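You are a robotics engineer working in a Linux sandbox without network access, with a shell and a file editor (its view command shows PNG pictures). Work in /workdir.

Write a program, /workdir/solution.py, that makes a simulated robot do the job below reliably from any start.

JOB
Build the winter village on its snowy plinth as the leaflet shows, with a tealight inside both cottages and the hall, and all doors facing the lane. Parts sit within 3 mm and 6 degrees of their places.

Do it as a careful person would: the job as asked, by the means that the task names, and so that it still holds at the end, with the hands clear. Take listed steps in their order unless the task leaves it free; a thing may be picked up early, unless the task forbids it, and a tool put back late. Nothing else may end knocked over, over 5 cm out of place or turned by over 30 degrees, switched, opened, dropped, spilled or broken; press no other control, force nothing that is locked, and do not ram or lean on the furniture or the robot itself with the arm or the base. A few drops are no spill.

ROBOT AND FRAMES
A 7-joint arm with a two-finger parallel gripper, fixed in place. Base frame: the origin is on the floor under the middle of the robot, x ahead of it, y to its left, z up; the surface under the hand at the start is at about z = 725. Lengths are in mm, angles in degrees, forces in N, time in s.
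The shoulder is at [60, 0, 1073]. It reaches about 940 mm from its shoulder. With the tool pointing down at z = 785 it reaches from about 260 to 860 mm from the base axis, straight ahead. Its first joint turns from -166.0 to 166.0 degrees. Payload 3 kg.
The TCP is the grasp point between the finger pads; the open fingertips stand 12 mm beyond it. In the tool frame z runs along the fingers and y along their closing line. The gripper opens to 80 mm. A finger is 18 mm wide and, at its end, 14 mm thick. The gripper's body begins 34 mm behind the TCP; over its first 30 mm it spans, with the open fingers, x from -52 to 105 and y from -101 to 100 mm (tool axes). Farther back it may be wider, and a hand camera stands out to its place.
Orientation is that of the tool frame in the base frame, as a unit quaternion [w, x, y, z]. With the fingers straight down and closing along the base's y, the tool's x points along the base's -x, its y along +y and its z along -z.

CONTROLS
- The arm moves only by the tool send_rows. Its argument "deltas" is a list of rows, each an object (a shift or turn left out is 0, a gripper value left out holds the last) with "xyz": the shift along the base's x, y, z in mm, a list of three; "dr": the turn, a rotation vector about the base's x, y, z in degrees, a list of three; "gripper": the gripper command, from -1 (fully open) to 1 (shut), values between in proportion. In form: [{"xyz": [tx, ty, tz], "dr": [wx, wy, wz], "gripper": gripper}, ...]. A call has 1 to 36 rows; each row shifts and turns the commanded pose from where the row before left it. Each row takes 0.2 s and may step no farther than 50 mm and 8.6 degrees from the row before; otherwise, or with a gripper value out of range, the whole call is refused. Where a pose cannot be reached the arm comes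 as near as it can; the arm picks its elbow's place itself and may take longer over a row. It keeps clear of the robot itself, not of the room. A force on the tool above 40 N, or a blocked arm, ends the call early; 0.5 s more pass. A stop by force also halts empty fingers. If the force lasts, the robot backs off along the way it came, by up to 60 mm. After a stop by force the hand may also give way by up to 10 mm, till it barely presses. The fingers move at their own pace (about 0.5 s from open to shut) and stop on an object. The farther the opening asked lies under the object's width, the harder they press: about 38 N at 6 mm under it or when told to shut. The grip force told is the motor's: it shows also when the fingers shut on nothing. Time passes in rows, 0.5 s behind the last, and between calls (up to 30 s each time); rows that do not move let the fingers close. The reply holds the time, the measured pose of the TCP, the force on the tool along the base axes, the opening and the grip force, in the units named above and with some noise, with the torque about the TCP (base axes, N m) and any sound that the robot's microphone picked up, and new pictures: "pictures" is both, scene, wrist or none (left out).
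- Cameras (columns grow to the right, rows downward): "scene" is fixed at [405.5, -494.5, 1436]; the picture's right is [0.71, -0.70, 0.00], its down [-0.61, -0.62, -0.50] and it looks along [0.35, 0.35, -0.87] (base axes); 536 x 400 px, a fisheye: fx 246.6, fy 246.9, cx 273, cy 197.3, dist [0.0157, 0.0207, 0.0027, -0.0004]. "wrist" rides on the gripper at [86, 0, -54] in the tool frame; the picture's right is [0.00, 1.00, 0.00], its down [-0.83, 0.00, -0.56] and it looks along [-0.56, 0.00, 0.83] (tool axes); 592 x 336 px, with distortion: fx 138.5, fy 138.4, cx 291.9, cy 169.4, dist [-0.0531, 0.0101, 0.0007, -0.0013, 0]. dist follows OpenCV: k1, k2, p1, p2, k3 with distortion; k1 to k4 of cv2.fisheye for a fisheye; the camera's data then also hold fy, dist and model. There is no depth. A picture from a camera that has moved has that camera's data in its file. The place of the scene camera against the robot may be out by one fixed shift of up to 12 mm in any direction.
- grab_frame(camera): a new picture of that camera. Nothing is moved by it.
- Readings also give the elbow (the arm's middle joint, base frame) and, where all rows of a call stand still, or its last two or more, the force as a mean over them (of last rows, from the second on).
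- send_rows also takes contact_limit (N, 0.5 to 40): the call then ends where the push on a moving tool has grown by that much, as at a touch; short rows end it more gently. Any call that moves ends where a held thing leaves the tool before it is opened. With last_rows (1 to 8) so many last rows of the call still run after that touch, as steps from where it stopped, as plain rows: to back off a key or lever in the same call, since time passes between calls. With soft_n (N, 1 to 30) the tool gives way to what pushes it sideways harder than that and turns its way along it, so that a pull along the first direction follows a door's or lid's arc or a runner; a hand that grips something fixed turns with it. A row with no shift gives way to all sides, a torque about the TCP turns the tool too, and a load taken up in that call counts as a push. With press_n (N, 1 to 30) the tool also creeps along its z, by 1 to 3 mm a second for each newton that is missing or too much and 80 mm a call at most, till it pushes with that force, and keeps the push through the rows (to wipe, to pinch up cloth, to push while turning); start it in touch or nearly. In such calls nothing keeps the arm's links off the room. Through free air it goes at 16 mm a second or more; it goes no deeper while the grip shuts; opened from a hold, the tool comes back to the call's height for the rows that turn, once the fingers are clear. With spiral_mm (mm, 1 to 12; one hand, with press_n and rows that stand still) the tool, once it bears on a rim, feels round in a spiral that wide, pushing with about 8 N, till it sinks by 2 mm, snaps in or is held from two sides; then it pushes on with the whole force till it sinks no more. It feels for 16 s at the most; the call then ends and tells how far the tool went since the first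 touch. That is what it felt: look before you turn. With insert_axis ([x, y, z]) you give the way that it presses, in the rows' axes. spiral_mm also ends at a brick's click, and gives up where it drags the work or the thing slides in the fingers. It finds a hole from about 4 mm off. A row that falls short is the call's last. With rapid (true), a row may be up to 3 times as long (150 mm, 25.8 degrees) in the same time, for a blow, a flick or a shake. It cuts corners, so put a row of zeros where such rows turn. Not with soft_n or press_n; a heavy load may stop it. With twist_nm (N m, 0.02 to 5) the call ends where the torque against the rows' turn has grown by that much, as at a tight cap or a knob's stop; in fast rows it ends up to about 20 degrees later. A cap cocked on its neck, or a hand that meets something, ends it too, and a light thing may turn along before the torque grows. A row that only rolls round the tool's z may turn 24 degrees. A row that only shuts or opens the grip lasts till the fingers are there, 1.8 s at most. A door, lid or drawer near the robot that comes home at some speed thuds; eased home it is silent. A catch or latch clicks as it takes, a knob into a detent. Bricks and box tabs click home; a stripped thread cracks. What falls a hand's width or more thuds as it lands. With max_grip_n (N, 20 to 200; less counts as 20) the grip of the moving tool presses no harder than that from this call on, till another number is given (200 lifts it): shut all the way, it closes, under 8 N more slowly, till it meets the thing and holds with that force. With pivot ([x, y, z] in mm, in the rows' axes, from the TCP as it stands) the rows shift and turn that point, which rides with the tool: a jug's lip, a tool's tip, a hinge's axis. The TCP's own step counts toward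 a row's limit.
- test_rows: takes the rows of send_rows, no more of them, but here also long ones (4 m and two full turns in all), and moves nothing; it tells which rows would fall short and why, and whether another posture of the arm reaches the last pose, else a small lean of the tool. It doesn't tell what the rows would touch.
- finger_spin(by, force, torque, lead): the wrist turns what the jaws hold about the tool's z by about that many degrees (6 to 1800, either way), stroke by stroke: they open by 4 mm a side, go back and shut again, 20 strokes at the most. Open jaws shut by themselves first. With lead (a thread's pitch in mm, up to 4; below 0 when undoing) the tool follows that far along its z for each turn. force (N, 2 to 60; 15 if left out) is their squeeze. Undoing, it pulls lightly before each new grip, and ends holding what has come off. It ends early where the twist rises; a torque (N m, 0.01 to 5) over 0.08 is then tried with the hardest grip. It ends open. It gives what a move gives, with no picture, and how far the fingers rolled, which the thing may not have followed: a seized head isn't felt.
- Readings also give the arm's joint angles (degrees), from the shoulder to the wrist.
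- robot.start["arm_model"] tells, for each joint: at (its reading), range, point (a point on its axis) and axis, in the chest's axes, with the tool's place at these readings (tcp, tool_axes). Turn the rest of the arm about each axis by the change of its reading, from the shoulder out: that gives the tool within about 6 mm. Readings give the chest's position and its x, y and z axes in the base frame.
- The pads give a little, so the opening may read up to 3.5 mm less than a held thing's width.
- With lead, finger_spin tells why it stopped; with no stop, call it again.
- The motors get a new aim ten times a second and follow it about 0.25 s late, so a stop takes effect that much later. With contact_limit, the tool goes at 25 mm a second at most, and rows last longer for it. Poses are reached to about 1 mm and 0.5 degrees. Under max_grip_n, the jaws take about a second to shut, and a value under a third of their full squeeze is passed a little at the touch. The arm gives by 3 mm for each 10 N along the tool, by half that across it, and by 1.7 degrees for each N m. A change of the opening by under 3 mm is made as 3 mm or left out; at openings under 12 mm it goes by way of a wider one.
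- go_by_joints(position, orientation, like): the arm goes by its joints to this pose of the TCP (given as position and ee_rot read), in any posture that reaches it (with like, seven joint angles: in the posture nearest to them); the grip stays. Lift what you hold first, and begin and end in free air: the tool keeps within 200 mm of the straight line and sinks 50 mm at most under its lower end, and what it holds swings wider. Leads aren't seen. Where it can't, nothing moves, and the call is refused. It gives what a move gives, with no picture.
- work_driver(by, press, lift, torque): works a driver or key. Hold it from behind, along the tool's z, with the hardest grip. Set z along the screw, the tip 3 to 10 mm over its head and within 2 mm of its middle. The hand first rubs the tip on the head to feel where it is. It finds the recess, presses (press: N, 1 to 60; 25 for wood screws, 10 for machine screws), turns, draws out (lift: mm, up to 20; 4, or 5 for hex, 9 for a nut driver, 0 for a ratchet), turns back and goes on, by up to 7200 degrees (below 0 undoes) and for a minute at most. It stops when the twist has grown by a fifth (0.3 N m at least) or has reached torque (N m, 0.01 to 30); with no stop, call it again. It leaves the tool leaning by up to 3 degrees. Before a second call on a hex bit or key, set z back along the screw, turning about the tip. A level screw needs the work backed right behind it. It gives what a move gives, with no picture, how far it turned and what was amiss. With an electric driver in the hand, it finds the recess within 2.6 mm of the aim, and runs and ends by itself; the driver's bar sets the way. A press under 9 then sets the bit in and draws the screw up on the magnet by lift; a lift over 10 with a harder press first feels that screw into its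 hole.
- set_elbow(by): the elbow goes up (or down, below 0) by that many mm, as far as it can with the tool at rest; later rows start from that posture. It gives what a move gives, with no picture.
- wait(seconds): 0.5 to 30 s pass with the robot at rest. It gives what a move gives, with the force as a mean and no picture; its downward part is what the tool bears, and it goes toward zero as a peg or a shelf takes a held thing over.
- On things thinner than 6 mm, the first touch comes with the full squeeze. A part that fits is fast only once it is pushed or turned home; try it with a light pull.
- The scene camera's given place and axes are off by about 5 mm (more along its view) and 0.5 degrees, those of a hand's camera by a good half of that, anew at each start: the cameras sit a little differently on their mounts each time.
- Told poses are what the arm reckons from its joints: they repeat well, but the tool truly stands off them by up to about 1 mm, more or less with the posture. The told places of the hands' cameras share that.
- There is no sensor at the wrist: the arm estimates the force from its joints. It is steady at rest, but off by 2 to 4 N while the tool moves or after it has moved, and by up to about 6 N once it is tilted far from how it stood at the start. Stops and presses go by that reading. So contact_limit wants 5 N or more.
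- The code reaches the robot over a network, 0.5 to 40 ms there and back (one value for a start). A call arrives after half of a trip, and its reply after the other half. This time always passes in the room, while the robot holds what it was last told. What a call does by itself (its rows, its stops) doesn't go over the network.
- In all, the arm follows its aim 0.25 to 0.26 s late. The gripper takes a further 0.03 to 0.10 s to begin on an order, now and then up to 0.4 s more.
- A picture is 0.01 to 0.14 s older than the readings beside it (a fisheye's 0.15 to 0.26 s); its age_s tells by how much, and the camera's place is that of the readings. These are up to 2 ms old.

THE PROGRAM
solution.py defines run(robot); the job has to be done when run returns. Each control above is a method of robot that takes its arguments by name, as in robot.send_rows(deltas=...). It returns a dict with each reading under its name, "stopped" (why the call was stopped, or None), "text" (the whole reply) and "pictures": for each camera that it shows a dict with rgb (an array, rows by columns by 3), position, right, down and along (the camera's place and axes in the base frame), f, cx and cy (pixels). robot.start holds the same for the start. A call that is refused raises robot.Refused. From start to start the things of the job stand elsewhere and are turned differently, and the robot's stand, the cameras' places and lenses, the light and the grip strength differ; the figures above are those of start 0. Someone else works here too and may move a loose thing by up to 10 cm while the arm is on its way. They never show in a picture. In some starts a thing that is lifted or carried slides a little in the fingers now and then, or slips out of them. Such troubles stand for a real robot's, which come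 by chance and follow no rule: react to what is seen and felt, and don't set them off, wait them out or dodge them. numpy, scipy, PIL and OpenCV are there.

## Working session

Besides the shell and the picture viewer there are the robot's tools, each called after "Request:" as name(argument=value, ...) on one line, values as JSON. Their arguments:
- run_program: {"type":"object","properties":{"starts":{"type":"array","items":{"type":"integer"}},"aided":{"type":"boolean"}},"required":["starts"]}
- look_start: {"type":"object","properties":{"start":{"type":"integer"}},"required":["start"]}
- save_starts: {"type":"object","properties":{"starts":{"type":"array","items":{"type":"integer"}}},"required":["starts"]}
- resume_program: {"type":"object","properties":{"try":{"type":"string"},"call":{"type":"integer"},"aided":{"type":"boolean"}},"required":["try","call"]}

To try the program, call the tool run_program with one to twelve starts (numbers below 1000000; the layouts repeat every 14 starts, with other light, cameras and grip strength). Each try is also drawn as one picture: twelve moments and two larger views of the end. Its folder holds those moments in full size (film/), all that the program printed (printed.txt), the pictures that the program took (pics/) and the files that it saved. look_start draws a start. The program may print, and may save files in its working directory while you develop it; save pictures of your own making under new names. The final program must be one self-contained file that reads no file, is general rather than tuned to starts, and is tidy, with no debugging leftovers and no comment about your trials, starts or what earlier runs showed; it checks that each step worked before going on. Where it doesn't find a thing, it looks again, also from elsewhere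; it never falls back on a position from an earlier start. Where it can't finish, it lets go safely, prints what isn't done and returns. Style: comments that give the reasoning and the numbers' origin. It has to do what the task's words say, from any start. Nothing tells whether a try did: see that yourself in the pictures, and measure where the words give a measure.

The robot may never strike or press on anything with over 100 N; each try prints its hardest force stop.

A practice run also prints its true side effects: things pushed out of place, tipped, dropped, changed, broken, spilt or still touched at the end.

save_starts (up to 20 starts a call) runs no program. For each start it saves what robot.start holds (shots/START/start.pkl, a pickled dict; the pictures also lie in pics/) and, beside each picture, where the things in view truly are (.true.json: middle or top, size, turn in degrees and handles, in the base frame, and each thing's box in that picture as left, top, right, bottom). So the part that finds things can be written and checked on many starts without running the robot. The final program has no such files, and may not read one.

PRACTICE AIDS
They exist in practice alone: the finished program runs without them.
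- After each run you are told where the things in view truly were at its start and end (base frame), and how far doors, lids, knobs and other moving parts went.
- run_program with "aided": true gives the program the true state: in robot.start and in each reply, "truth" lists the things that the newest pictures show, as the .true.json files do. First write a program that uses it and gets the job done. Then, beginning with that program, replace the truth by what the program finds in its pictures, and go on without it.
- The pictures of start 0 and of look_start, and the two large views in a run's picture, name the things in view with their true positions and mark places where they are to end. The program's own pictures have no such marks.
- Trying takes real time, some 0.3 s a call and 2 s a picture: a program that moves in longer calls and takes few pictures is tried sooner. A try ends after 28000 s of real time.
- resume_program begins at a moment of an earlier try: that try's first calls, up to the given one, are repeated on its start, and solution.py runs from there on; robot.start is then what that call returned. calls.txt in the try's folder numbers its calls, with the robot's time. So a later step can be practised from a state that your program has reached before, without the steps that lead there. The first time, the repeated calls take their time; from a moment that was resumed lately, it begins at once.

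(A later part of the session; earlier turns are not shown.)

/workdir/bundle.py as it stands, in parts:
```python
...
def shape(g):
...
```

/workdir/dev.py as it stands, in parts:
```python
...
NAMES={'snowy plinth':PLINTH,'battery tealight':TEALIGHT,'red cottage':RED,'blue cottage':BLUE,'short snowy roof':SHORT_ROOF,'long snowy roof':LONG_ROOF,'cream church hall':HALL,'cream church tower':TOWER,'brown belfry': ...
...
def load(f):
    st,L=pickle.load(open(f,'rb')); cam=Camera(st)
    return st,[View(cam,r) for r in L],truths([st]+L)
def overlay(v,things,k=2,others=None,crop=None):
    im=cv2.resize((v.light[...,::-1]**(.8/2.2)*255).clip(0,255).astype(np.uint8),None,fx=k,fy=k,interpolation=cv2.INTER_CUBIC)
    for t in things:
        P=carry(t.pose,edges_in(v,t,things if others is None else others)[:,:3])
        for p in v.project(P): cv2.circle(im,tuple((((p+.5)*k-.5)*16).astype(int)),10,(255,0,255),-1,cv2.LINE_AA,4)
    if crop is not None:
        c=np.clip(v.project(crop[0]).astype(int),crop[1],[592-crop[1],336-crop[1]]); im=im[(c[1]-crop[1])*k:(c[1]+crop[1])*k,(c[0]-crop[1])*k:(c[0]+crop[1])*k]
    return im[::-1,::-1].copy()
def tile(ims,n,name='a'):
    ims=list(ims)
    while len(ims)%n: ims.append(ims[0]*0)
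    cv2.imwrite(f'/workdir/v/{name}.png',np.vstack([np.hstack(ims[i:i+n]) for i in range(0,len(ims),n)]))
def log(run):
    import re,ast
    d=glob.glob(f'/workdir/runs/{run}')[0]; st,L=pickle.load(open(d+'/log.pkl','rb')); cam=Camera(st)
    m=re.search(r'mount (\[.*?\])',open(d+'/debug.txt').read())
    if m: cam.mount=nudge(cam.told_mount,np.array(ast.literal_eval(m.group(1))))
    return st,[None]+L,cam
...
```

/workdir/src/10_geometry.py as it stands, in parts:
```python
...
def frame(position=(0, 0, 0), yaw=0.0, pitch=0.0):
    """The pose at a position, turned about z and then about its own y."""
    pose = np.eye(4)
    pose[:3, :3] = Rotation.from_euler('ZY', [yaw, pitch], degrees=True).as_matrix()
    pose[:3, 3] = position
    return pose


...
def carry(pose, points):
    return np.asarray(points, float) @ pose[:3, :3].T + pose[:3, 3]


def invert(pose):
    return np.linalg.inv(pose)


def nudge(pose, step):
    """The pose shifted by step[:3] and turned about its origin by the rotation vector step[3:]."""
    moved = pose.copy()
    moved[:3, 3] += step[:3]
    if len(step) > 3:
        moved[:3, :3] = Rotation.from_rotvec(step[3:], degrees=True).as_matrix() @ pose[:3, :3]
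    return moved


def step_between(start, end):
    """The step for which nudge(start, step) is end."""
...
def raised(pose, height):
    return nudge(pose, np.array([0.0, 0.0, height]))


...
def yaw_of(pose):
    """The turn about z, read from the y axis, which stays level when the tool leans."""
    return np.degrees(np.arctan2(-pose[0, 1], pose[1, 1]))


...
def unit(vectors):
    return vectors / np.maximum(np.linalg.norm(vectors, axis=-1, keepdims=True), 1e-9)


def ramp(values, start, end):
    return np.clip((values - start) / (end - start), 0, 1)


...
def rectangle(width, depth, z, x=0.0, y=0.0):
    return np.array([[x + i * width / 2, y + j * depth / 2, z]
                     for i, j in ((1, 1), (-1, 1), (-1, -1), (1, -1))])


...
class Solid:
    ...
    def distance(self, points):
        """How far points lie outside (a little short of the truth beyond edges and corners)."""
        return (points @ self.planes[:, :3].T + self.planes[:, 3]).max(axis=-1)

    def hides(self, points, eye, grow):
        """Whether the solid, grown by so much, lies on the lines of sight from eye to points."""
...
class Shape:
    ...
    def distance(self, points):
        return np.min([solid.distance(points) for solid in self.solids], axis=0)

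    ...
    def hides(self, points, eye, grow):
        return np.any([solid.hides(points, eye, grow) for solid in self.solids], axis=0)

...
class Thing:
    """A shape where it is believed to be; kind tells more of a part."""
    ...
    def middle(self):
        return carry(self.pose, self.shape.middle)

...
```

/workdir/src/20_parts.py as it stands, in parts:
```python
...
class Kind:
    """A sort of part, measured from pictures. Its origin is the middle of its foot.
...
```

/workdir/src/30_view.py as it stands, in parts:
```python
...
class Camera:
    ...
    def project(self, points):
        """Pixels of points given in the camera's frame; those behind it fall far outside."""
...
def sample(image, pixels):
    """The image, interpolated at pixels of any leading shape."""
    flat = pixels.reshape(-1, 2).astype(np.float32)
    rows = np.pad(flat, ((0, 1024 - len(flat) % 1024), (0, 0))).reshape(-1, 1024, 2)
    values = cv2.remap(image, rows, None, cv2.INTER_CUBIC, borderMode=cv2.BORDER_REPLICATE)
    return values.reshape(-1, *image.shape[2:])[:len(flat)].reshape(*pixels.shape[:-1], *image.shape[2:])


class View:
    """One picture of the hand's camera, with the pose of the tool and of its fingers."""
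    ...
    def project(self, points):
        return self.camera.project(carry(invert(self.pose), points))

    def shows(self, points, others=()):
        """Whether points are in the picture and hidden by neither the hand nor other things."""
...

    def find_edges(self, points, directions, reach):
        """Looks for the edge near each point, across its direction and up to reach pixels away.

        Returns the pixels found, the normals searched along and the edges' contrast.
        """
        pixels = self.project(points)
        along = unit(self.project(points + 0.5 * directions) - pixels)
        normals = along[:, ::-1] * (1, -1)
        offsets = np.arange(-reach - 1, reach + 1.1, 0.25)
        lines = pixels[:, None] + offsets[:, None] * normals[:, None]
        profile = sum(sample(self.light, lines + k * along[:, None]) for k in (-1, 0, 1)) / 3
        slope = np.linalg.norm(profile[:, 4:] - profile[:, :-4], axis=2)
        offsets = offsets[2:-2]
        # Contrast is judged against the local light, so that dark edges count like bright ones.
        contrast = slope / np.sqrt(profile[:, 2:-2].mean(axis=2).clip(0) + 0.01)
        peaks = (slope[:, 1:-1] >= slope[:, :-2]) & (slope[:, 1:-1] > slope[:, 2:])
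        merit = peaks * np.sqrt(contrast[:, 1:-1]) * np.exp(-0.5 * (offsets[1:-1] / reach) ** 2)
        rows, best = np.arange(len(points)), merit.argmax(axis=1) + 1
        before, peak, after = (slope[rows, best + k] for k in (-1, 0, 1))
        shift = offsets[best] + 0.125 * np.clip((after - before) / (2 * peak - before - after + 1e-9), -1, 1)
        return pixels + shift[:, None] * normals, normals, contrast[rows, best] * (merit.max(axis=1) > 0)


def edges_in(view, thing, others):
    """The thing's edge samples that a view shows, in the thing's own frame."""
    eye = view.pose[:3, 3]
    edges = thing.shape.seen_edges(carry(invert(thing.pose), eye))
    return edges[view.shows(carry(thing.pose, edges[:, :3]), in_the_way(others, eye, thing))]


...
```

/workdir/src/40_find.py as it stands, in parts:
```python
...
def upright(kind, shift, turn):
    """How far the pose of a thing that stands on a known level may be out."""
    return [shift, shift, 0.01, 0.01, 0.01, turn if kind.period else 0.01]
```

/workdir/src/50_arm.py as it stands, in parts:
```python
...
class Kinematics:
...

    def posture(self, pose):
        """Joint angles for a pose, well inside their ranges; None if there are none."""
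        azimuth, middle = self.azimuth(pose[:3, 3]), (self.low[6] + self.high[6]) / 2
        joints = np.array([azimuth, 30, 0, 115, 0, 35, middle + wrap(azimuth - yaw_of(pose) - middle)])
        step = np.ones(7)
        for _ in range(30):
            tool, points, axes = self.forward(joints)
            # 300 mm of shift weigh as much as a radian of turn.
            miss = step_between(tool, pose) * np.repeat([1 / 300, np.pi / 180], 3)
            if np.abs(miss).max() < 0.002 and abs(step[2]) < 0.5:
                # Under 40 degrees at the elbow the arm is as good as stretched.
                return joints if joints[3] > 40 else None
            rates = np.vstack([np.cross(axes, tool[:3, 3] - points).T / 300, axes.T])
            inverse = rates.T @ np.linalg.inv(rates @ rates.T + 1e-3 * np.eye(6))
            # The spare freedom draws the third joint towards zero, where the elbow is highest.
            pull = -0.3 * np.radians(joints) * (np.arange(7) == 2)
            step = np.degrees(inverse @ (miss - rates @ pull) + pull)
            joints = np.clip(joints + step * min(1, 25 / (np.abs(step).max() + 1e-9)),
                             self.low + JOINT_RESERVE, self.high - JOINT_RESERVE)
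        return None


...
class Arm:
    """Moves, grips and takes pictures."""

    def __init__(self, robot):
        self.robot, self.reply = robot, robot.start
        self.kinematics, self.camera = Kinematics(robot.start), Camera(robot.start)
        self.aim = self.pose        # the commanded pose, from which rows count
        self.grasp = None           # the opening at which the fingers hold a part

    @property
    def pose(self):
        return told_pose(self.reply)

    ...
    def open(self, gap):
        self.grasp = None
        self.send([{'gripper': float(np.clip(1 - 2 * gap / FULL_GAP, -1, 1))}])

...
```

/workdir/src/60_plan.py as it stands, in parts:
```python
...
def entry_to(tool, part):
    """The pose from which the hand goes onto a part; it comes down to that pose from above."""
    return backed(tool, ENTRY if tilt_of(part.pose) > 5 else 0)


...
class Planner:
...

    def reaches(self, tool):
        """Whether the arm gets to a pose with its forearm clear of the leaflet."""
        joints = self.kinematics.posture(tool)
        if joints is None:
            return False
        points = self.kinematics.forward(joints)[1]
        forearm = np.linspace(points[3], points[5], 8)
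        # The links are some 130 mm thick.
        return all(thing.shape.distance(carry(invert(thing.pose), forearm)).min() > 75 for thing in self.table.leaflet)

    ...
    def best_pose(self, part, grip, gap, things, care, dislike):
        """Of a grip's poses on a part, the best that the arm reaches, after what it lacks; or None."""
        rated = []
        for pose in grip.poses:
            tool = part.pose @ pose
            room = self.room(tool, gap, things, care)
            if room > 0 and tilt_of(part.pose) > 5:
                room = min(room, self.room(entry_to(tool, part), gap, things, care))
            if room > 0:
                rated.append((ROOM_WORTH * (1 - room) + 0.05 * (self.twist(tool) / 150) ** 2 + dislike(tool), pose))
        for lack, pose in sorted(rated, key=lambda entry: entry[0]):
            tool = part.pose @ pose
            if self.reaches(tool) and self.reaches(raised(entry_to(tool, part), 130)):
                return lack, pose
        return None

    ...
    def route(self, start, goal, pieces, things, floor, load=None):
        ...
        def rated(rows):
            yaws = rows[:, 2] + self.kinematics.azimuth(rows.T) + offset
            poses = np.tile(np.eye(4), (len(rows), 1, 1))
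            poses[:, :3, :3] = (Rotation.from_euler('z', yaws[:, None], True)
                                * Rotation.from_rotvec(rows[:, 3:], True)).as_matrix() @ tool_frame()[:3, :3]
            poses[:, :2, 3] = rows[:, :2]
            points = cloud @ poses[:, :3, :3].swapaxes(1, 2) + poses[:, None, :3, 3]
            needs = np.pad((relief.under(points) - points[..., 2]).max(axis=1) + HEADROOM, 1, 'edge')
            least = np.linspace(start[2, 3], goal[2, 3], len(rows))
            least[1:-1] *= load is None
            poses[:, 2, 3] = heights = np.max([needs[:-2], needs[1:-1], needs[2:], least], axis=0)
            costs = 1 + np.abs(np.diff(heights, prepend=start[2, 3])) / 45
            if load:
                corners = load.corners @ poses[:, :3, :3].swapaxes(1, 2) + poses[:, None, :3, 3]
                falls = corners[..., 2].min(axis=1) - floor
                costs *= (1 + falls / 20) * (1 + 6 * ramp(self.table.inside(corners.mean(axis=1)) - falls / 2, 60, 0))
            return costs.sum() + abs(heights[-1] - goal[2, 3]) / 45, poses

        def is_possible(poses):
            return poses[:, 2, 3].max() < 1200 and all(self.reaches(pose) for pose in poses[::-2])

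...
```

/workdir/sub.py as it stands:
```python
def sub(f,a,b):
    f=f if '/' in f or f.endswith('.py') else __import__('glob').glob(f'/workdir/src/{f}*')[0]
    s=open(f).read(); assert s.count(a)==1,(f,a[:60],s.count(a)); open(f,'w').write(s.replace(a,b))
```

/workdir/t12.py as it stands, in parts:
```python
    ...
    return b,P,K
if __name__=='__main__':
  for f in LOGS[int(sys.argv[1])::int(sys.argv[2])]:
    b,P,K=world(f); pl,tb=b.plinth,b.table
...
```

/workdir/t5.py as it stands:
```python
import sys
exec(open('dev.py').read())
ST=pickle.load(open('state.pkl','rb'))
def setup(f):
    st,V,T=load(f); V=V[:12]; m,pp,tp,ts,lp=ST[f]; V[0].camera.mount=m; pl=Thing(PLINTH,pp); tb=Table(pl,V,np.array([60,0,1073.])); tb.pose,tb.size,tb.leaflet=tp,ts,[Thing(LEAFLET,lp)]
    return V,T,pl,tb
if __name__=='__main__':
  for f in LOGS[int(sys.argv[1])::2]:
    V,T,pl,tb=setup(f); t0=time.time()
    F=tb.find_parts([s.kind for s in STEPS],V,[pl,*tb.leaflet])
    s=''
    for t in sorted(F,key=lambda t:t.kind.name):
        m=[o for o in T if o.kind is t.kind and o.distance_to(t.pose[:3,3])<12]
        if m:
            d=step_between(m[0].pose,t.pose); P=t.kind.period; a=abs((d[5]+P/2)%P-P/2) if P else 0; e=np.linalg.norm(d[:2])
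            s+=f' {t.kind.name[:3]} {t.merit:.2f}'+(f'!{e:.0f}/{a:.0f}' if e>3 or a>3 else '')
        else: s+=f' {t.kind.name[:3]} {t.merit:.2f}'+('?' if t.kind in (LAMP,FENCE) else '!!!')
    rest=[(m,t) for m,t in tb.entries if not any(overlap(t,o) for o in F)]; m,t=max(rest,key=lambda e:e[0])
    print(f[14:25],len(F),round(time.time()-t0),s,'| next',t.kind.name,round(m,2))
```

```bash
cd /workdir && python - <<'E'
from sub import sub
sub('50','''    def posture(self, pose):
        """Joint angles for a pose, well inside their ranges; None if there are none."""''','''    def posture(self, pose, care=0.5):
        """Joint angles for a pose, inside their ranges by care times their reserve; None if there are none."""''')
sub('50','return joints if joints[3] > 40 else None','return joints if joints[3] > 20 + 20 * care else None')
sub('50','self.low + JOINT_RESERVE, self.high - JOINT_RESERVE)','self.low + care * JOINT_RESERVE, self.high - care * JOINT_RESERVE)')
sub('60','''    def reaches(self, tool):
        """Whether the arm gets to a pose with its forearm clear of the leaflet."""
        joints = self.kinematics.posture(tool)''','''    def reaches(self, tool, care=1.0):
        """Whether the arm gets to a pose with its forearm clear of the leaflet."""
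        joints = self.kinematics.posture(tool, care)''')
sub('60','''        return all(thing.shape.distance(carry(invert(thing.pose), forearm)).min() > 75 for thing in self.table.leaflet)''','''        return all(thing.shape.distance(carry(invert(thing.pose), forearm)).min() > 65 + 10 * care
                   for thing in self.table.leaflet)''')
sub('60','if self.reaches(tool) and self.reaches(raised(entry_to(tool, part), 130)):','if self.reaches(tool) and all(self.reaches(raised(entry_to(tool, part), height)) for height in (65, 130)):')
sub('60','all(self.reaches(pose) for pose in poses[::-2])','all(self.reaches(pose, 0.5) for pose in poses[::-2])')
sub('30','''    def find_edges(self, points''','''    def crests(self, blur):
        """For each pixel, the products xx, xy, yy of the light's slope, scaled to about 1 on any clear edge."""
        light = cv2.GaussianBlur(self.light, (0, 0), blur) if blur else self.light
        across, down = (cv2.Scharr(light, -1, *order) / 32 for order in ((1, 0), (0, 1)))
        products = np.stack([across * across, across * down, down * down], -1).sum(axis=2)
        products /= light.mean(axis=2, keepdims=True) + 0.01
        peaks = cv2.dilate(products[..., 0] + products[..., 2], np.ones((3 + 2 * round(blur),) * 2))
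        return products / (peaks[..., None] + (CLEAR_EDGE / (2 + blur)) ** 2)

    def on_edges(self, crests, edges, poses, offsets=0):
        """For each of many poses and each edge sample, how well it lies on an edge that runs its way."""
        pixels, ahead = (self.project(carry_all(poses, edges[:, :3] + way * edges[:, 3:6])) for way in (0, 0.5))
        x, y = np.moveaxis(unit(ahead - pixels), -1, 0)
        return (sample(crests, pixels + offsets) * np.stack([y * y, -2 * x * y, x * x], -1)).sum(axis=2)

    def find_edges(self, points''')
sub('10','''def invert(pose):''','''def carry_all(poses, points):
    """The points as each of many poses carries them."""
    return points @ poses[:, :3, :3].swapaxes(1, 2) + poses[:, None, :3, 3]


def invert(pose):''')
sub('10','''    """The pose shifted by step[:3] and turned about its origin by the rotation vector step[3:]."""
    moved = pose.copy()
    moved[:3, 3] += step[:3]
    if len(step) > 3:
        moved[:3, :3] = Rotation.from_rotvec(step[3:], degrees=True).as_matrix() @ pose[:3, :3]
    return moved''','''    """The pose shifted by step[:3] and turned about its origin by the rotation vector step[3:].

    Many steps give many poses.
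    """
    moved = np.broadcast_to(pose, (*step.shape[:-1], 4, 4)).copy()
    moved[..., :3, 3] += step[..., :3]
    if step.shape[-1] > 3:
        moved[..., :3, :3] = Rotation.from_rotvec(step[..., 3:], degrees=True).as_matrix() @ pose[..., :3, :3]
    return moved''')
sub('60','points = cloud @ poses[:, :3, :3].swapaxes(1, 2) + poses[:, None, :3, 3]','points = carry_all(poses, cloud)')
sub('60','corners = load.corners @ poses[:, :3, :3].swapaxes(1, 2) + poses[:, None, :3, 3]','corners = carry_all(poses, load.corners)')
E
cat > src/65_hold.py <<'E'


class Hold:
    """A part in the hand. Its edges, as they looked when the fingers had shut, tell if it slides."""

    def __init__(self, part, view, width):
        self.part, self.width = part, width
        # The pads have centred the part; measuring it all the same cancels the camera's own error.
        fit(part, [view], [0.01, 0.7, 0.01, 0.01, 0.01, 0.01], reaches=(2, 1.3), axes=view.tool[:3, :3])
        self.pose = self.first = invert(view.tool) @ part.pose
        edges = edges_in(view, part, [])
        points = carry(part.pose, edges[:, :3])
        found, _, contrast = view.find_edges(points, edges[:, 3:6] @ part.pose[:3, :3].T, 1.3)
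        offsets = found - view.project(points)
        clear = (contrast > CLEAR_EDGE / 2) & (np.linalg.norm(offsets, axis=1) < 1.2)
        self.edges, self.offsets = edges[clear], offsets[clear]

    def follow(self, view):
        """Notes how the part has slid and pitched between the pads; tells how well its edges then fit."""
        if len(self.edges) < 10:
            return 1.0
        down, ahead, pitch = np.array(list(itertools.product(
            np.arange(-1, 14.1, 0.5), np.arange(-3, 3.1, 1), np.arange(-18, 18.1, 1.5)))).T
        closing = view.tool[:3, 1]
        steps = np.c_[np.outer(down, (0, 0, -1)) + np.outer(ahead, np.cross(closing, (0, 0, 1))), np.outer(pitch, closing)]
        poses = np.r_[[view.tool @ self.pose], nudge(view.tool, steps) @ self.first]
        fits = view.on_edges(view.crests(0), self.edges, poses, self.offsets).mean(axis=1)
        # The background differs from the first picture's, so a slide has to fit clearly better.
        best = np.argmax(fits - np.r_[0, 0.06 + 0.004 * np.abs(down) + 0.015 * np.abs(ahead) + 0.006 * np.abs(pitch)])
        self.debug = fits[0], fits[1:].max(), np.r_[down, 0][best - 1], np.r_[ahead, 0][best - 1], np.r_[pitch, 0][best - 1]
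        self.part.pose = poses[best]
        self.pose = invert(view.tool) @ poses[best]
        return fits[best]
E
cat > t24.py <<'E'
exec(open('dev.py').read())
KINDS={s.kind.name:s.kind for s in STEPS}
import collections
R=collections.defaultdict(list)
for run in ['018_start%d'%i for i in (28,29,30,31,32,35,36,37)]:
    st,L,cam=log(run); ref=None
    for i in range(1,len(L)):
        n,k,r=L[i]
        if k['tag']=='ref': ref=i; H=None
        if k['tag']=='hold':
            kind=KINDS[k['kind']]
            if H is None:
                v=View(cam,L[ref][2]); H=Hold(Thing(kind,v.tool@k['hold']),v,0); dy=(H.pose[:3,3]-k['hold'][:3,3])[1]
            v=View(cam,r); f=H.follow(v)
            T=[t for t in r['truth'] if NAMES.get(t['name']) is kind]; t=min(T,key=lambda t:np.linalg.norm(np.array(t['centre'])-H.part.middle)) if T else None
            e=(np.r_[H.part.middle[:2]-t['centre'][:2],H.part.pose[2,3]-t['foot_top_z'][0]],t['tilt']) if t and np.linalg.norm(np.array(t['centre'])-H.part.middle)<30 else (np.zeros(3),-1)
            R[kind.name].append((f,len(H.edges),H.debug[1]-H.debug[0],abs(dy)))
            if any(H.debug[2:]) or np.abs(e[0]).max()>2 or e[1]>1: print(run[-2:],i,kind.name,len(H.edges),np.array(H.debug),e)
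for k,v in R.items(): v=np.array(v); print(k,len(v),'min',v.min(0),'med',np.median(v,0),'max',v.max(0))
E
time python t24.py
```

```text
28 100 tealight 18 [ 0.48  0.59 -1.    0.    3.  ] (array([ 0.76, -0.67,  0.17]), 0)
28 294 belfry 139 [0.52 0.61 0.   1.   1.5 ] (array([-0.72,  0.95, -0.59]), 0)
28 317 spire 96 [0.3  0.46 6.   0.   3.  ] (array([-0.32, -0.02, -5.34]), 2)
28 319 spire 96 [0.4  0.57 3.   1.   0.  ] (array([-1.19,  1.18, -2.61]), 2)
28 360 lamp 125 [ 0.42  0.57  1.5   0.   -3.  ] (array([0., 0., 0.]), -1)
28 380 fir 53 [ 0.34  0.77  4.    0.   -4.5 ] (array([ 1.86, -0.54,  0.5 ]), 0)
28 382 fir 53 [0.74 0.76 0.   0.   0.  ] (array([ 2.59, -0.79, -0.53]), 0)
28 402 fir 54 [0.57 0.7  1.   0.   0.  ] (array([0.18, 0.43, 0.11]), 0)
28 404 fir 54 [0.63 0.73 1.   1.   0.  ] (array([ 0.65,  0.51, -0.79]), 0)
28 421 fir 45 [0.57 0.71 1.5  1.   0.  ] (array([-0.79,  0.77, -0.6 ]), 0)
29 298 fence 137 [ 0.53  0.67 11.    0.    1.5 ] (array([0., 0., 0.]), -1)
29 319 lamp 133 [ 0.43  0.57  1.5   2.   -1.5 ] (array([0., 0., 0.]), -1)
29 356 fir 50 [0.61 0.76 1.   1.   0.  ] (array([ 1.3 , -1.01,  0.12]), 0)
29 398 fir 55 [0.52 0.71 2.   1.   0.  ] (array([-0.12,  1.41, -1.04]), 1)
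30 56 tealight 95 [0.39 0.59 1.5  1.   0.  ] (array([-0.56,  1.17, -1.53]), 0)
30 230 belfry 145 [0.59 0.6  0.   0.   0.  ] (array([-1.21,  2.53, -1.65]), 1)
30 273 fence 144 [ 0.46  0.66  7.   -1.    0.  ] (array([0., 0., 0.]), -1)
30 311 lamp 123 [0.39 0.51 0.5  0.   1.5 ] (array([0., 0., 0.]), -1)
30 328 fir 49 [0.64 0.79 1.5  1.   0.  ] (array([-1.6 ,  1.49, -0.71]), 1)
30 349 fir 47 [0.62 0.77 0.5  0.   0.  ] (array([-0.13,  0.2 ,  0.42]), 0)
30 367 fir 51 [0.67 0.78 1.   1.   0.  ] (array([-0.05, -1.32, -0.34]), 0)
31 205 belfry 124 [0.54 0.62 0.   0.   1.5 ] (array([ 0.67,  1.31, -1.74]), 0)
31 273 lamp 135 [0.46 0.6  0.5  0.   1.5 ] (array([0., 0., 0.]), -1)
31 292 lamp 134 [0.26 0.56 2.   0.   0.  ] (array([0., 0., 0.]), -1)
31 313 fir 43 [0.52 0.67 1.5  0.   0.  ] (array([ 1.24,  0.92, -1.46]), 0)
31 331 fir 55 [ 0.36  0.49  1.    0.   -1.5 ] (array([-0.36,  1.66,  0.5 ]), 1)
32 305 lamp 133 [ 0.42  0.56  1.5   2.   -1.5 ] (array([0., 0., 0.]), -1)
32 347 fir 47 [ 0.66  0.8   1.    0.   -4.5 ] (array([ 1.17, -1.33, -0.15]), 0)
32 367 fir 51 [0.64 0.77 1.   0.   0.  ] (array([ 0.33,  0.02, -0.38]), 0)
32 386 fir 50 [0.56 0.67 1.   0.   0.  ] (array([ 0.78,  0.38, -0.66]), 0)
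35 80 tealight 84 [0.52 0.58 0.5  0.   0.  ] (array([-0.3 , -0.22, -0.04]), 0)
35 116 red cottage 293 [0.61 0.73 0.5  1.   0.  ] (array([-0.86,  1.14, -0.34]), 0)
35 308 fence 144 [  0.46   0.7   10.     0.   -15.  ] (array([ 1.32,  1.94, -7.7 ]), 0)
35 369 fir 56 [0.4  0.76 3.   0.   1.5 ] (array([0.59, 0.19, 0.31]), 2)
35 372 fir 56 [0.7  0.73 0.   0.   0.  ] (array([1.07, 0.51, 0.72]), 2)
35 389 fir 39 [0.32 0.78 4.5  0.   1.5 ] (array([-1.37, -1.03,  0.52]), 3)
35 392 fir 39 [0.74 0.75 0.   0.   0.  ] (array([-1.17, -1.13,  0.52]), 3)
35 409 fir 53 [0.58 0.68 2.   1.   0.  ] (array([-0.08,  2.04, -0.96]), 1)
36 307 lamp 135 [0.45 0.56 0.5  0.   1.5 ] (array([0., 0., 0.]), -1)
36 346 fir 54 [ 0.65  0.75  0.5   0.   -4.5 ] (array([ 2.71, -0.07,  0.09]), 0)
36 348 fir 54 [0.71 0.73 0.   0.   0.  ] (array([ 2.61, -0.77, -0.01]), 0)
36 368 fir 44 [0.64 0.76 1.5  1.   0.  ] (array([ 1.17,  0.32, -0.92]), 1)
36 390 fir 61 [0.43 0.54 1.   2.   0.  ] (array([0.  , 2.52, 0.52]), 1)
37 54 tealight 89 [0.17 0.55 3.   0.   0.  ] (array([ 1.26, -0.04, -0.78]), 0)
37 393 fir 56 [0.67 0.79 0.5  0.   0.  ] (array([ 1.17, -0.56, -0.17]), 1)
37 433 fir 49 [0.39 0.66 1.5  0.   1.5 ] (array([ 0.78,  0.65, -0.36]), 0)
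tealight 36 min [ 0.4  18.   -0.    0.01] med [ 0.59 89.    0.02  0.11] max [ 0.71 95.    0.38  0.28]
red cottage 14 min [  0.63 191.    -0.     0.01] med [  0.67 221.     0.     0.13] max [  0.73 293.     0.12   0.18]
hall 16 min [  0.63 230.    -0.     0.01] med [  0.71 255.5    0.     0.13] max [  0.75 304.     0.     0.27]
blue cottage 14 min [  0.53 179.    -0.     0.  ] med [  0.65 228.     0.     0.05] max [  0.75 258.     0.06   0.39]
short roof 28 min [  0.51 135.    -0.     0.03] med [  0.62 147.     0.     0.19] max [  0.71 171.     0.04   0.47]
long roof 16 min [  0.56 145.    -0.     0.  ] med [  0.65 183.5    0.     0.1 ] max [  0.71 215.     0.03   0.58]
tower 16 min [  0.47 179.    -0.     0.02] med [  0.57 204.     0.02   0.1 ] max [  0.71 208.     0.04   0.27]
belfry 16 min [  0.56 106.    -0.     0.01] med [  0.6  141.5    0.02   0.11] max [  0.65 147.     0.1    0.37]
spire 12 min [ 0.42 96.    0.    0.02] med [  0.46 170.     0.03   0.11] max [  0.57 189.     0.17   0.48]
lamp 32 min [  0.41 105.     0.02   0.  ] med [  0.49 134.5    0.09   0.17] max [  0.56 146.     0.29   0.44]
fir 48 min [ 0.46 39.    0.01  0.  ] med [ 0.69 51.    0.08  0.12] max [ 0.8  62.    0.46  0.46]
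fence 10 min [  0.46 133.     0.02   0.01] med [  0.58 144.     0.11   0.07] max [  0.69 161.     0.24   0.22]
real	1m13.938s
user	1m11.055s
sys	0m5.116s
```

```bash
cd /workdir && cat > src/65_hold.py <<'E'


class Hold:
    """A part in the hand. The lines on it, as they looked when the fingers had shut, tell if it slides."""

    def __init__(self, part, view, width):
        self.part, self.width = part, width
        # The pads have centred the part; measuring it all the same cancels the camera's own error.
        fit(part, [view], [0.01, 0.7, 0.01, 0.01, 0.01, 0.01], reaches=(2, 1.3), axes=view.tool[:3, :3])
        self.pose = self.first = invert(view.tool) @ part.pose
        eye = carry(invert(part.pose), view.pose[:3, 3])
        skin = np.vstack([solid.skin(0.8) for solid in part.shape.solids])
        # A little outside the surface, the spots take in the outline as well.
        spots = (skin[:, :3] + 0.8 * skin[:, 3:])[(unit(eye - skin[:, :3]) * skin[:, 3:]).sum(axis=1) > -0.1]
        spots = spots[~part.shape.hides(spots, eye, 0) & view.shows(carry(part.pose, spots))]
        pixels = view.project(carry(part.pose, spots))
        lines = sample(view.crests(0), pixels)
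        chosen = np.unique((pixels * 1.5).round(), axis=0, return_index=True)[1]
        chosen = chosen[lines[chosen, 0] + lines[chosen, 2] > 0.6]
        chosen = chosen[::len(chosen) // 400 + 1]
        self.spots, self.lines = spots[chosen], lines[chosen] * (1, 2, 1)

    def follow(self, view):
        """Notes how the part has slid and pitched between the pads; tells how well its lines then fit."""
        if len(self.spots) < 20:
            return 1.0
        down, ahead, pitch = np.array(list(itertools.product(
            np.arange(-1, 14.1, 0.5), np.arange(-2, 2.1, 1), np.arange(-18, 18.1, 1.5)))).T
        closing = view.tool[:3, 1]
        steps = np.c_[np.outer(down, (0, 0, -1)) + np.outer(ahead, np.cross(closing, (0, 0, 1))), np.outer(pitch, closing)]
        poses = np.r_[[view.tool @ self.pose], nudge(view.tool, steps) @ self.first]
        fits = (sample(view.crests(0), view.project(carry_all(poses, self.spots))) * self.lines).sum(axis=2).mean(axis=1)
        # The background differs from the first picture's, so a slide has to fit clearly better.
        best = np.argmax(fits - np.r_[0, 0.02 + 0.004 * np.abs(down) + 0.02 * np.abs(ahead) + 0.006 * np.abs(pitch)])
        self.debug = fits[0], fits[1:].max(), np.r_[down, 0][best - 1], np.r_[ahead, 0][best - 1], np.r_[pitch, 0][best - 1]
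        self.part.pose = poses[best]
        self.pose = invert(view.tool) @ poses[best]
        return fits[best]
E
sed -i 's/H.edges/H.spots/g; s/if any(H.debug\[2:\])/if H.debug[2]>1.6 or abs(H.debug[3])>1 or abs(H.debug[4])>1.6/' t24.py; time python t24.py
```

```text
28 317 spire 226 [0.32 0.38 3.   0.   0.  ] (array([-0.01, -0.35, -3.01]), 2)
28 319 spire 226 [0.42 0.42 0.   0.   0.  ] (array([-0.5 ,  0.45, -2.61]), 2)
28 342 lamp 254 [0.43 0.47 0.5  0.   3.  ] (array([0., 0., 0.]), -1)
28 380 fir 317 [0.24 0.57 3.5  0.   0.  ] (array([ 0.09, -0.03,  0.79]), 0)
30 230 belfry 226 [0.48 0.48 0.   0.   0.  ] (array([-1.21,  2.53, -1.65]), 1)
30 309 lamp 214 [0.29 0.4  1.   0.   4.5 ] (array([0., 0., 0.]), -1)
30 311 lamp 214 [0.22 0.37 0.   0.   3.  ] (array([0., 0., 0.]), -1)
35 369 fir 333 [0.22 0.5  2.5  0.   1.5 ] (array([0.59, 0.19, 0.81]), 2)
35 372 fir 333 [0.49 0.49 0.   0.   0.  ] (array([1.07, 0.51, 1.22]), 2)
35 389 fir 196 [0.25 0.48 4.   0.   3.  ] (array([-0.83, -0.71,  1.06]), 3)
35 392 fir 196 [0.48 0.5  0.   0.   0.  ] (array([-0.63, -0.81,  1.06]), 3)
36 307 lamp 326 [0.42 0.46 0.   0.   3.  ] (array([0., 0., 0.]), -1)
37 54 tealight 236 [0.21 0.37 2.5  0.   0.  ] (array([ 1.26, -0.04, -0.28]), 0)
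tealight 36 min [  0.22 201.    -0.     0.01] med [  0.37 256.     0.01   0.11] max [  0.49 394.     0.16   0.28]
red cottage 14 min [  0.41 271.     0.     0.01] med [  0.55 342.     0.     0.13] max [  0.6  384.     0.     0.18]
hall 16 min [  0.34 292.     0.     0.01] med [  0.47 357.5    0.     0.13] max [  0.58 378.     0.     0.27]
blue cottage 14 min [  0.47 283.     0.     0.  ] med [  0.54 346.     0.     0.05] max [  0.56 350.     0.     0.39]
short roof 28 min [  0.39 284.     0.     0.03] med [  0.49 347.5    0.     0.19] max [  0.53 398.     0.01   0.47]
long roof 16 min [  0.39 204.     0.     0.  ] med [  0.47 313.     0.     0.1 ] max [  0.5  387.     0.     0.58]
tower 16 min [  0.29 273.     0.     0.02] med [  0.36 316.     0.     0.1 ] max [  0.47 368.     0.01   0.27]
belfry 16 min [  0.41 224.     0.     0.01] med [  0.48 250.     0.     0.11] max [  0.55 397.     0.01   0.37]
spire 12 min [  0.34 214.    -0.     0.02] med [  0.39 304.     0.01   0.11] max [  0.42 376.     0.11   0.48]
lamp 32 min [  0.35 204.     0.     0.  ] med [  0.43 322.     0.02   0.17] max [  0.49 385.     0.15   0.44]
fir 48 min [  0.33 184.     0.     0.  ] med [  0.49 304.     0.01   0.12] max [  0.55 360.     0.32   0.46]
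fence 10 min [  0.37 273.     0.     0.01] med [  0.46 361.     0.01   0.07] max [  0.52 391.     0.03   0.22]
real	1m18.682s
user	1m22.060s
sys	0m7.506s
```

```bash
cd /workdir && cat > t25.py <<'E'
exec(open('dev.py').read())
ims=[]
for run,i in (('018_start30',309),('018_start28',317),('018_start36',307)):
    st,L,cam=log(run); ref=max(j for j in range(1,i) if L[j][1]['tag']=='ref')
    kind={s.kind.name:s.kind for s in STEPS}[L[i][1]['kind']]
    for j in (ref,i,i+2):
        v=View(cam,L[j][2]); t=Thing(kind,v.tool@L[i][1]['hold']); ims.append(overlay(v,[t],4,crop=(t.middle,50)))
tile(ims,3)
E
python t25.py
```

```text
Traceback (most recent call last):
  File "/workdir/t25.py", line 7, in <module>
    v=View(cam,L[j][2]); t=Thing(kind,v.tool@L[i][1]['hold']); ims.append(overlay(v,[t],4,crop=(t.middle,50)))
  File "<string>", line 469, in __init__
KeyError: 'wrist'
```

View /workdir/v/a.png

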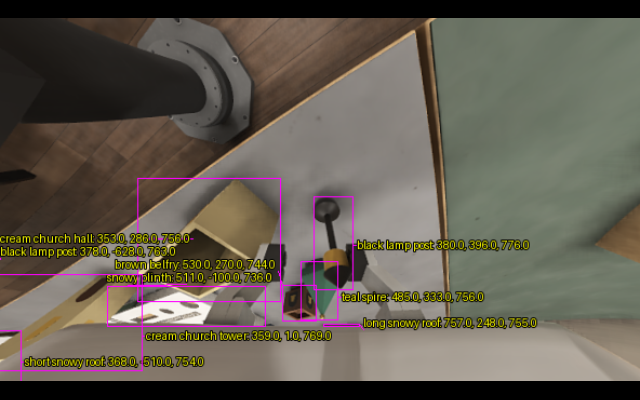

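```bash
cd /workdir && sed -i 's/for j in (ref,i,i+2):/for j in (ref,i,min(j for j in range(i+1,i+6) if L[j][1]["tag"]=="hold")):/' t25.py && python t25.py
```

```text
Traceback (most recent call last):
  File "/workdir/t25.py", line 6, in <module>
    for j in (ref,i,min(j for j in range(i+1,i+6) if L[j][1]["tag"]=="hold")):
                    ~~~^^^^^^^^^^^^^^^^^^^^^^^^^^^^^^^^^^^^^^^^^^^^^^^^^^^^^
ValueError: min() iterable argument is empty
```

View /workdir/v/a.png

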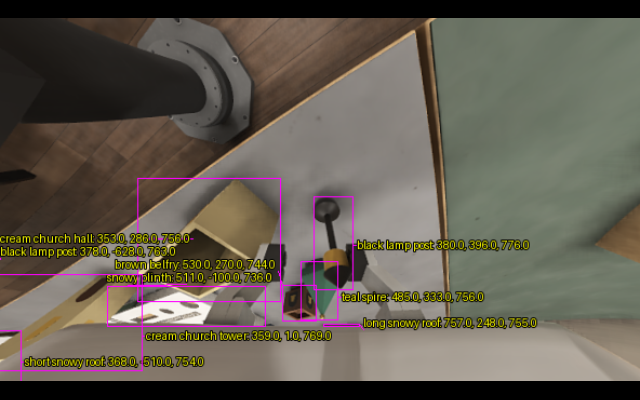

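```bash
cd /workdir && sed -i 's/for j in (ref,i,min(.*$/for j in [ref]+[j for j in range(ref,i+6) if L[j][1]["tag"]=="hold"][:2]:/' t25.py && python t25.py && echo ok
```

```text
ok
```

View /workdir/v/a.png

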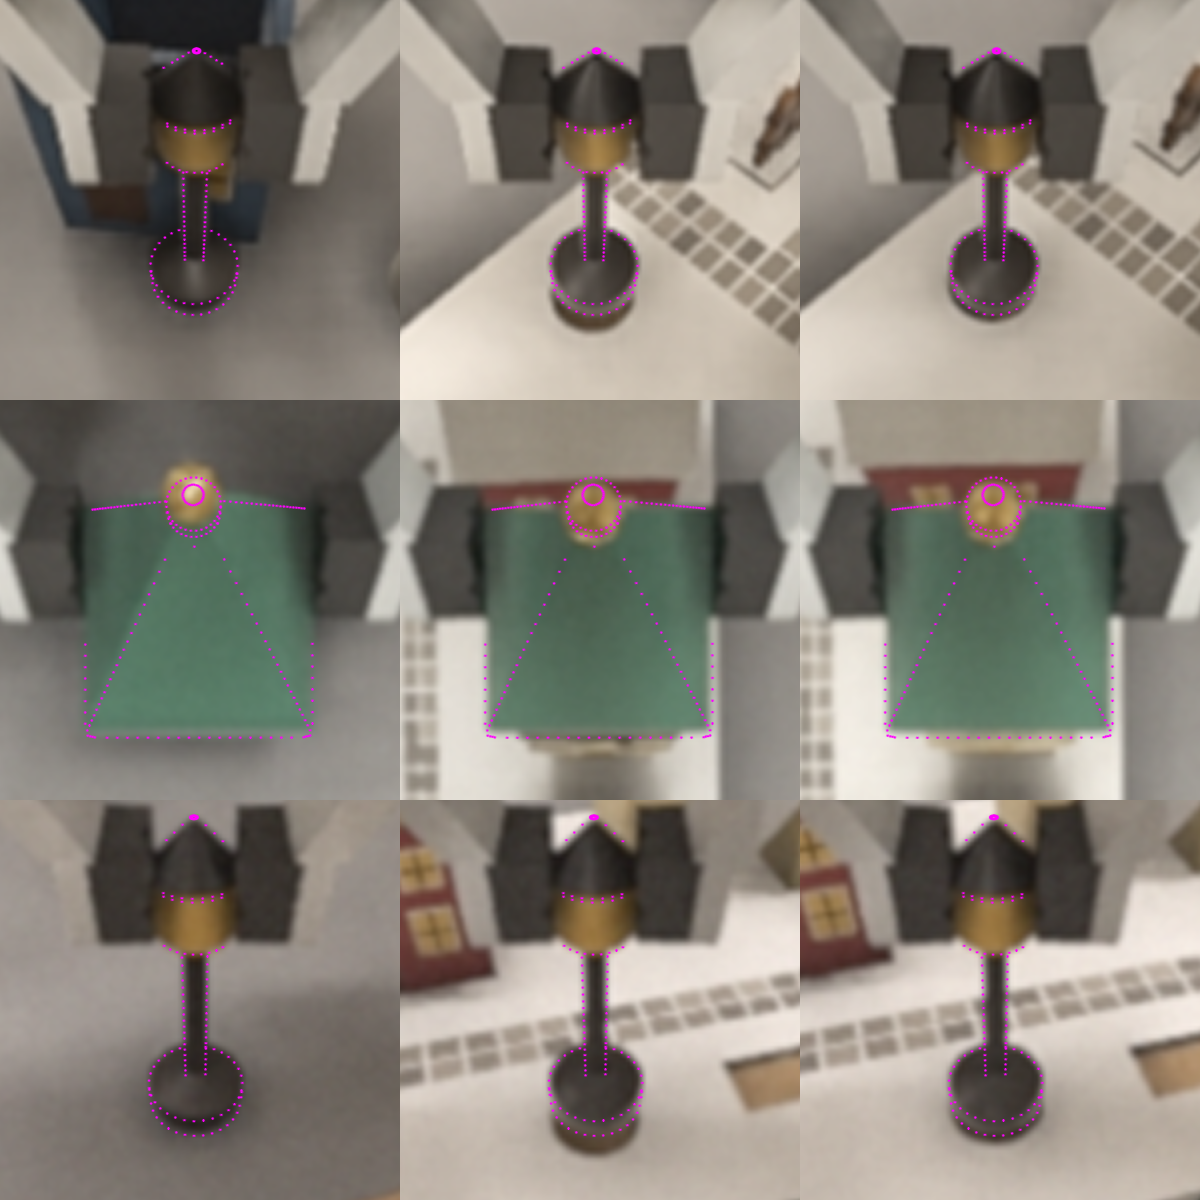

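```bash
cd /workdir && python - <<'E'
from sub import sub
sub('65','0.02 + 0.004 * np.abs(down) + 0.02 * np.abs(ahead) + 0.006 * np.abs(pitch)])','0.02 + 0.004 * np.abs(down) + 0.02 * np.abs(ahead) + 0.1 * ramp(np.abs(pitch), 0, 4.5)])')
E
cat > t25.py <<'E'
exec(open('dev.py').read())
ims=[]
for run in ('018_start32','018_start35'):
    st,L,cam=log(run); i=[j for j in range(1,len(L)) if L[j][1].get('kind')=='fence'][0]; ref=max(j for j in range(1,i) if L[j][1]['tag']=='ref')
    v=View(cam,L[ref][2]); t=Thing(FENCE,v.tool@L[i][1]['hold']); fit(t,[v],upright(FENCE,1,1))
    for y in (-2,2):
        side=np.sign(carry(invert(t.pose),v.pose[:3,3])[1])
        x,z=np.meshgrid(np.arange(-45,45,1/7),np.arange(42,-3,-1/7)); P=carry(t.pose,np.stack([x,0*x+2*side*(y>0),z],-1))
        im=(sample(v.light,v.project(P)).clip(0,1)[...,::-1]**(.7/2.2)*255).astype(np.uint8)
        for a in range(-40,41,10): im[:8,int((a+45)*7)]=255
        for a in range(0,41,5): im[int((42-a)*7),:8]=255
        ims.append(im)
tile(ims,2)
E
python t25.py && echo ok
```

```text
ok
```

View /workdir/v/a.png

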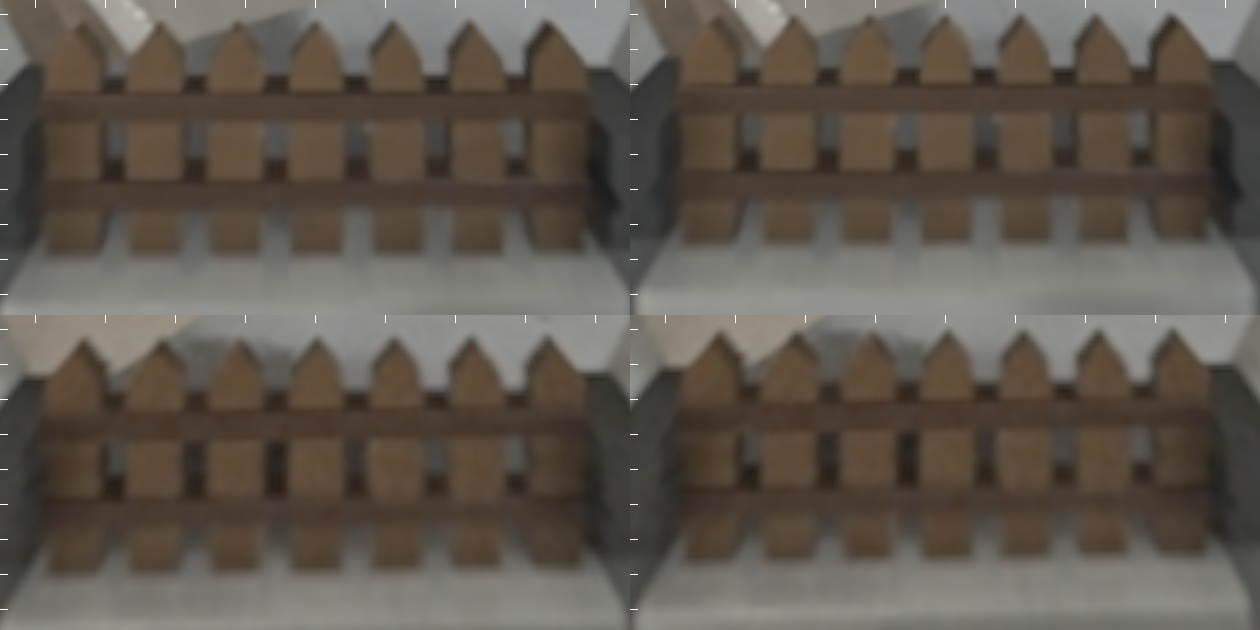

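```bash
cd /workdir && cat > t26.py <<'E'
exec(open('t12.py').read().split("if __name__=='__main__':\n  for f in LOGS[int")[0])
def fence(rails,th=3):
    pk=[('brown',np.vstack([box(7.5,th,7,33,x=x),rectangle(0.5,th,38,x=x)])) for x in np.linspace(-33.6,33.6,7)]
    return Kind('fence',[('white',box(80,18,0,7))]+pk+[('brown',box(74.5,rails,z,z+3.5)) for z in (13,25) if rails],period=180)
M={'old':FENCE,'pk':fence(0),'pk6':fence(6),'pk5':fence(5,3.5)}
for run in ('018_start29','018_start30','018_start32','018_start35','018_start37'):
    st,L,cam=log(run); i=[j for j in range(1,len(L)) if L[j][1].get('kind')=='fence'][0]; ref=max(j for j in range(1,i) if L[j][1]['tag']=='ref')
    pics=[j for j in range(1,len(L)) if L[j][2]['pictures']]; k=pics.index(ref)
    vr=View(cam,L[ref][2]); p0=vr.tool@L[i][1]['hold']
    after=[j for j in pics if j>i and L[j][1]['tag']!='hold'][0]; last=max(j for j in pics if j<after); va=View(cam,L[after][2])
    p1=View(cam,L[last][2]).tool@L[i][1]['hold']; p1=frame([*p1[:2,3],740.2],yaw_of(p1))
    t=[t for t in L[after][2]['truth'] if 'plinth' in t['name']]; tf=[t['size'] for j in pics for t in L[j][2]['truth'] if 'fence' in t['name']][:1]
    oth=[Thing(PLINTH,frame([*t[0]['centre'][:2],725.2],t[0]['yaw']))] if t else []
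    far=sorted([View(cam,L[j][2]) for j in pics[:12]],key=lambda v:np.linalg.norm(v.pose[:3,3]-p0[:3,3]))[:8]
    s=run[-2:]+str(tf)
    for n,K in M.items():
        s+=f' | {n}'
        for V,p,o in ((far,p0,[]),([View(cam,L[pics[k-2]][2])],p0,[]),([View(cam,L[pics[k-1]][2])],p0,[]),([va],p1,oth)):
            th=Thing(K,p); f=fit(th,V,upright(K,3,3),o,reaches=(3,2,1.3)); s+=f' {f:.2f}({np.linalg.norm(th.pose[:2,3]-p[:2,3]):.1f})'
    print(s)
E
python t26.py
```

```text
29[] | old 0.65(0.5) 0.73(0.3) 0.56(0.7) 0.41(0.3) | pk 0.53(0.7) 0.53(0.4) 0.60(0.6) 0.51(0.9) | pk6 0.48(0.2) 0.57(0.4) 0.46(0.8) 0.57(1.6) | pk5 0.46(0.3) 0.61(0.4) 0.48(0.8) 0.58(1.2)
30[] | old 0.66(1.3) 0.60(0.9) 0.64(0.8) 0.49(0.4) | pk 0.46(1.1) 0.49(1.0) 0.58(0.9) 0.59(0.6) | pk6 0.47(0.7) 0.53(1.1) 0.43(0.9) 0.51(0.4) | pk5 0.46(0.4) 0.52(1.0) 0.45(0.9) 0.59(1.0)
32[] | old 0.68(0.3) 0.52(0.1) 0.53(0.1) 0.51(0.4) | pk 0.54(0.3) 0.58(0.3) 0.36(0.1) 0.57(1.1) | pk6 0.46(0.5) 0.50(0.2) 0.36(2.0) 0.52(0.8) | pk5 0.46(0.2) 0.53(0.1) 0.31(1.0) 0.55(0.7)
35[[80.0, 18.0, 39.0]] | old 0.66(0.6) 0.67(0.5) 0.52(0.5) 0.53(2.2) | pk 0.49(0.6) 0.69(1.0) 0.49(0.5) 0.53(1.7) | pk6 0.45(1.6) 0.51(1.0) 0.42(0.6) 0.49(2.2) | pk5 0.43(1.4) 0.59(0.6) 0.50(0.6) 0.50(1.9)
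37[] | old 0.77(0.9) 0.57(0.5) 0.52(0.1) 0.49(0.7) | pk 0.64(1.4) 0.67(0.6) 0.42(0.2) 0.61(0.3) | pk6 0.66(1.1) 0.55(0.6) 0.33(0.8) 0.61(0.8) | pk5 0.65(1.3) 0.59(0.5) 0.43(0.8) 0.59(0.6)
```

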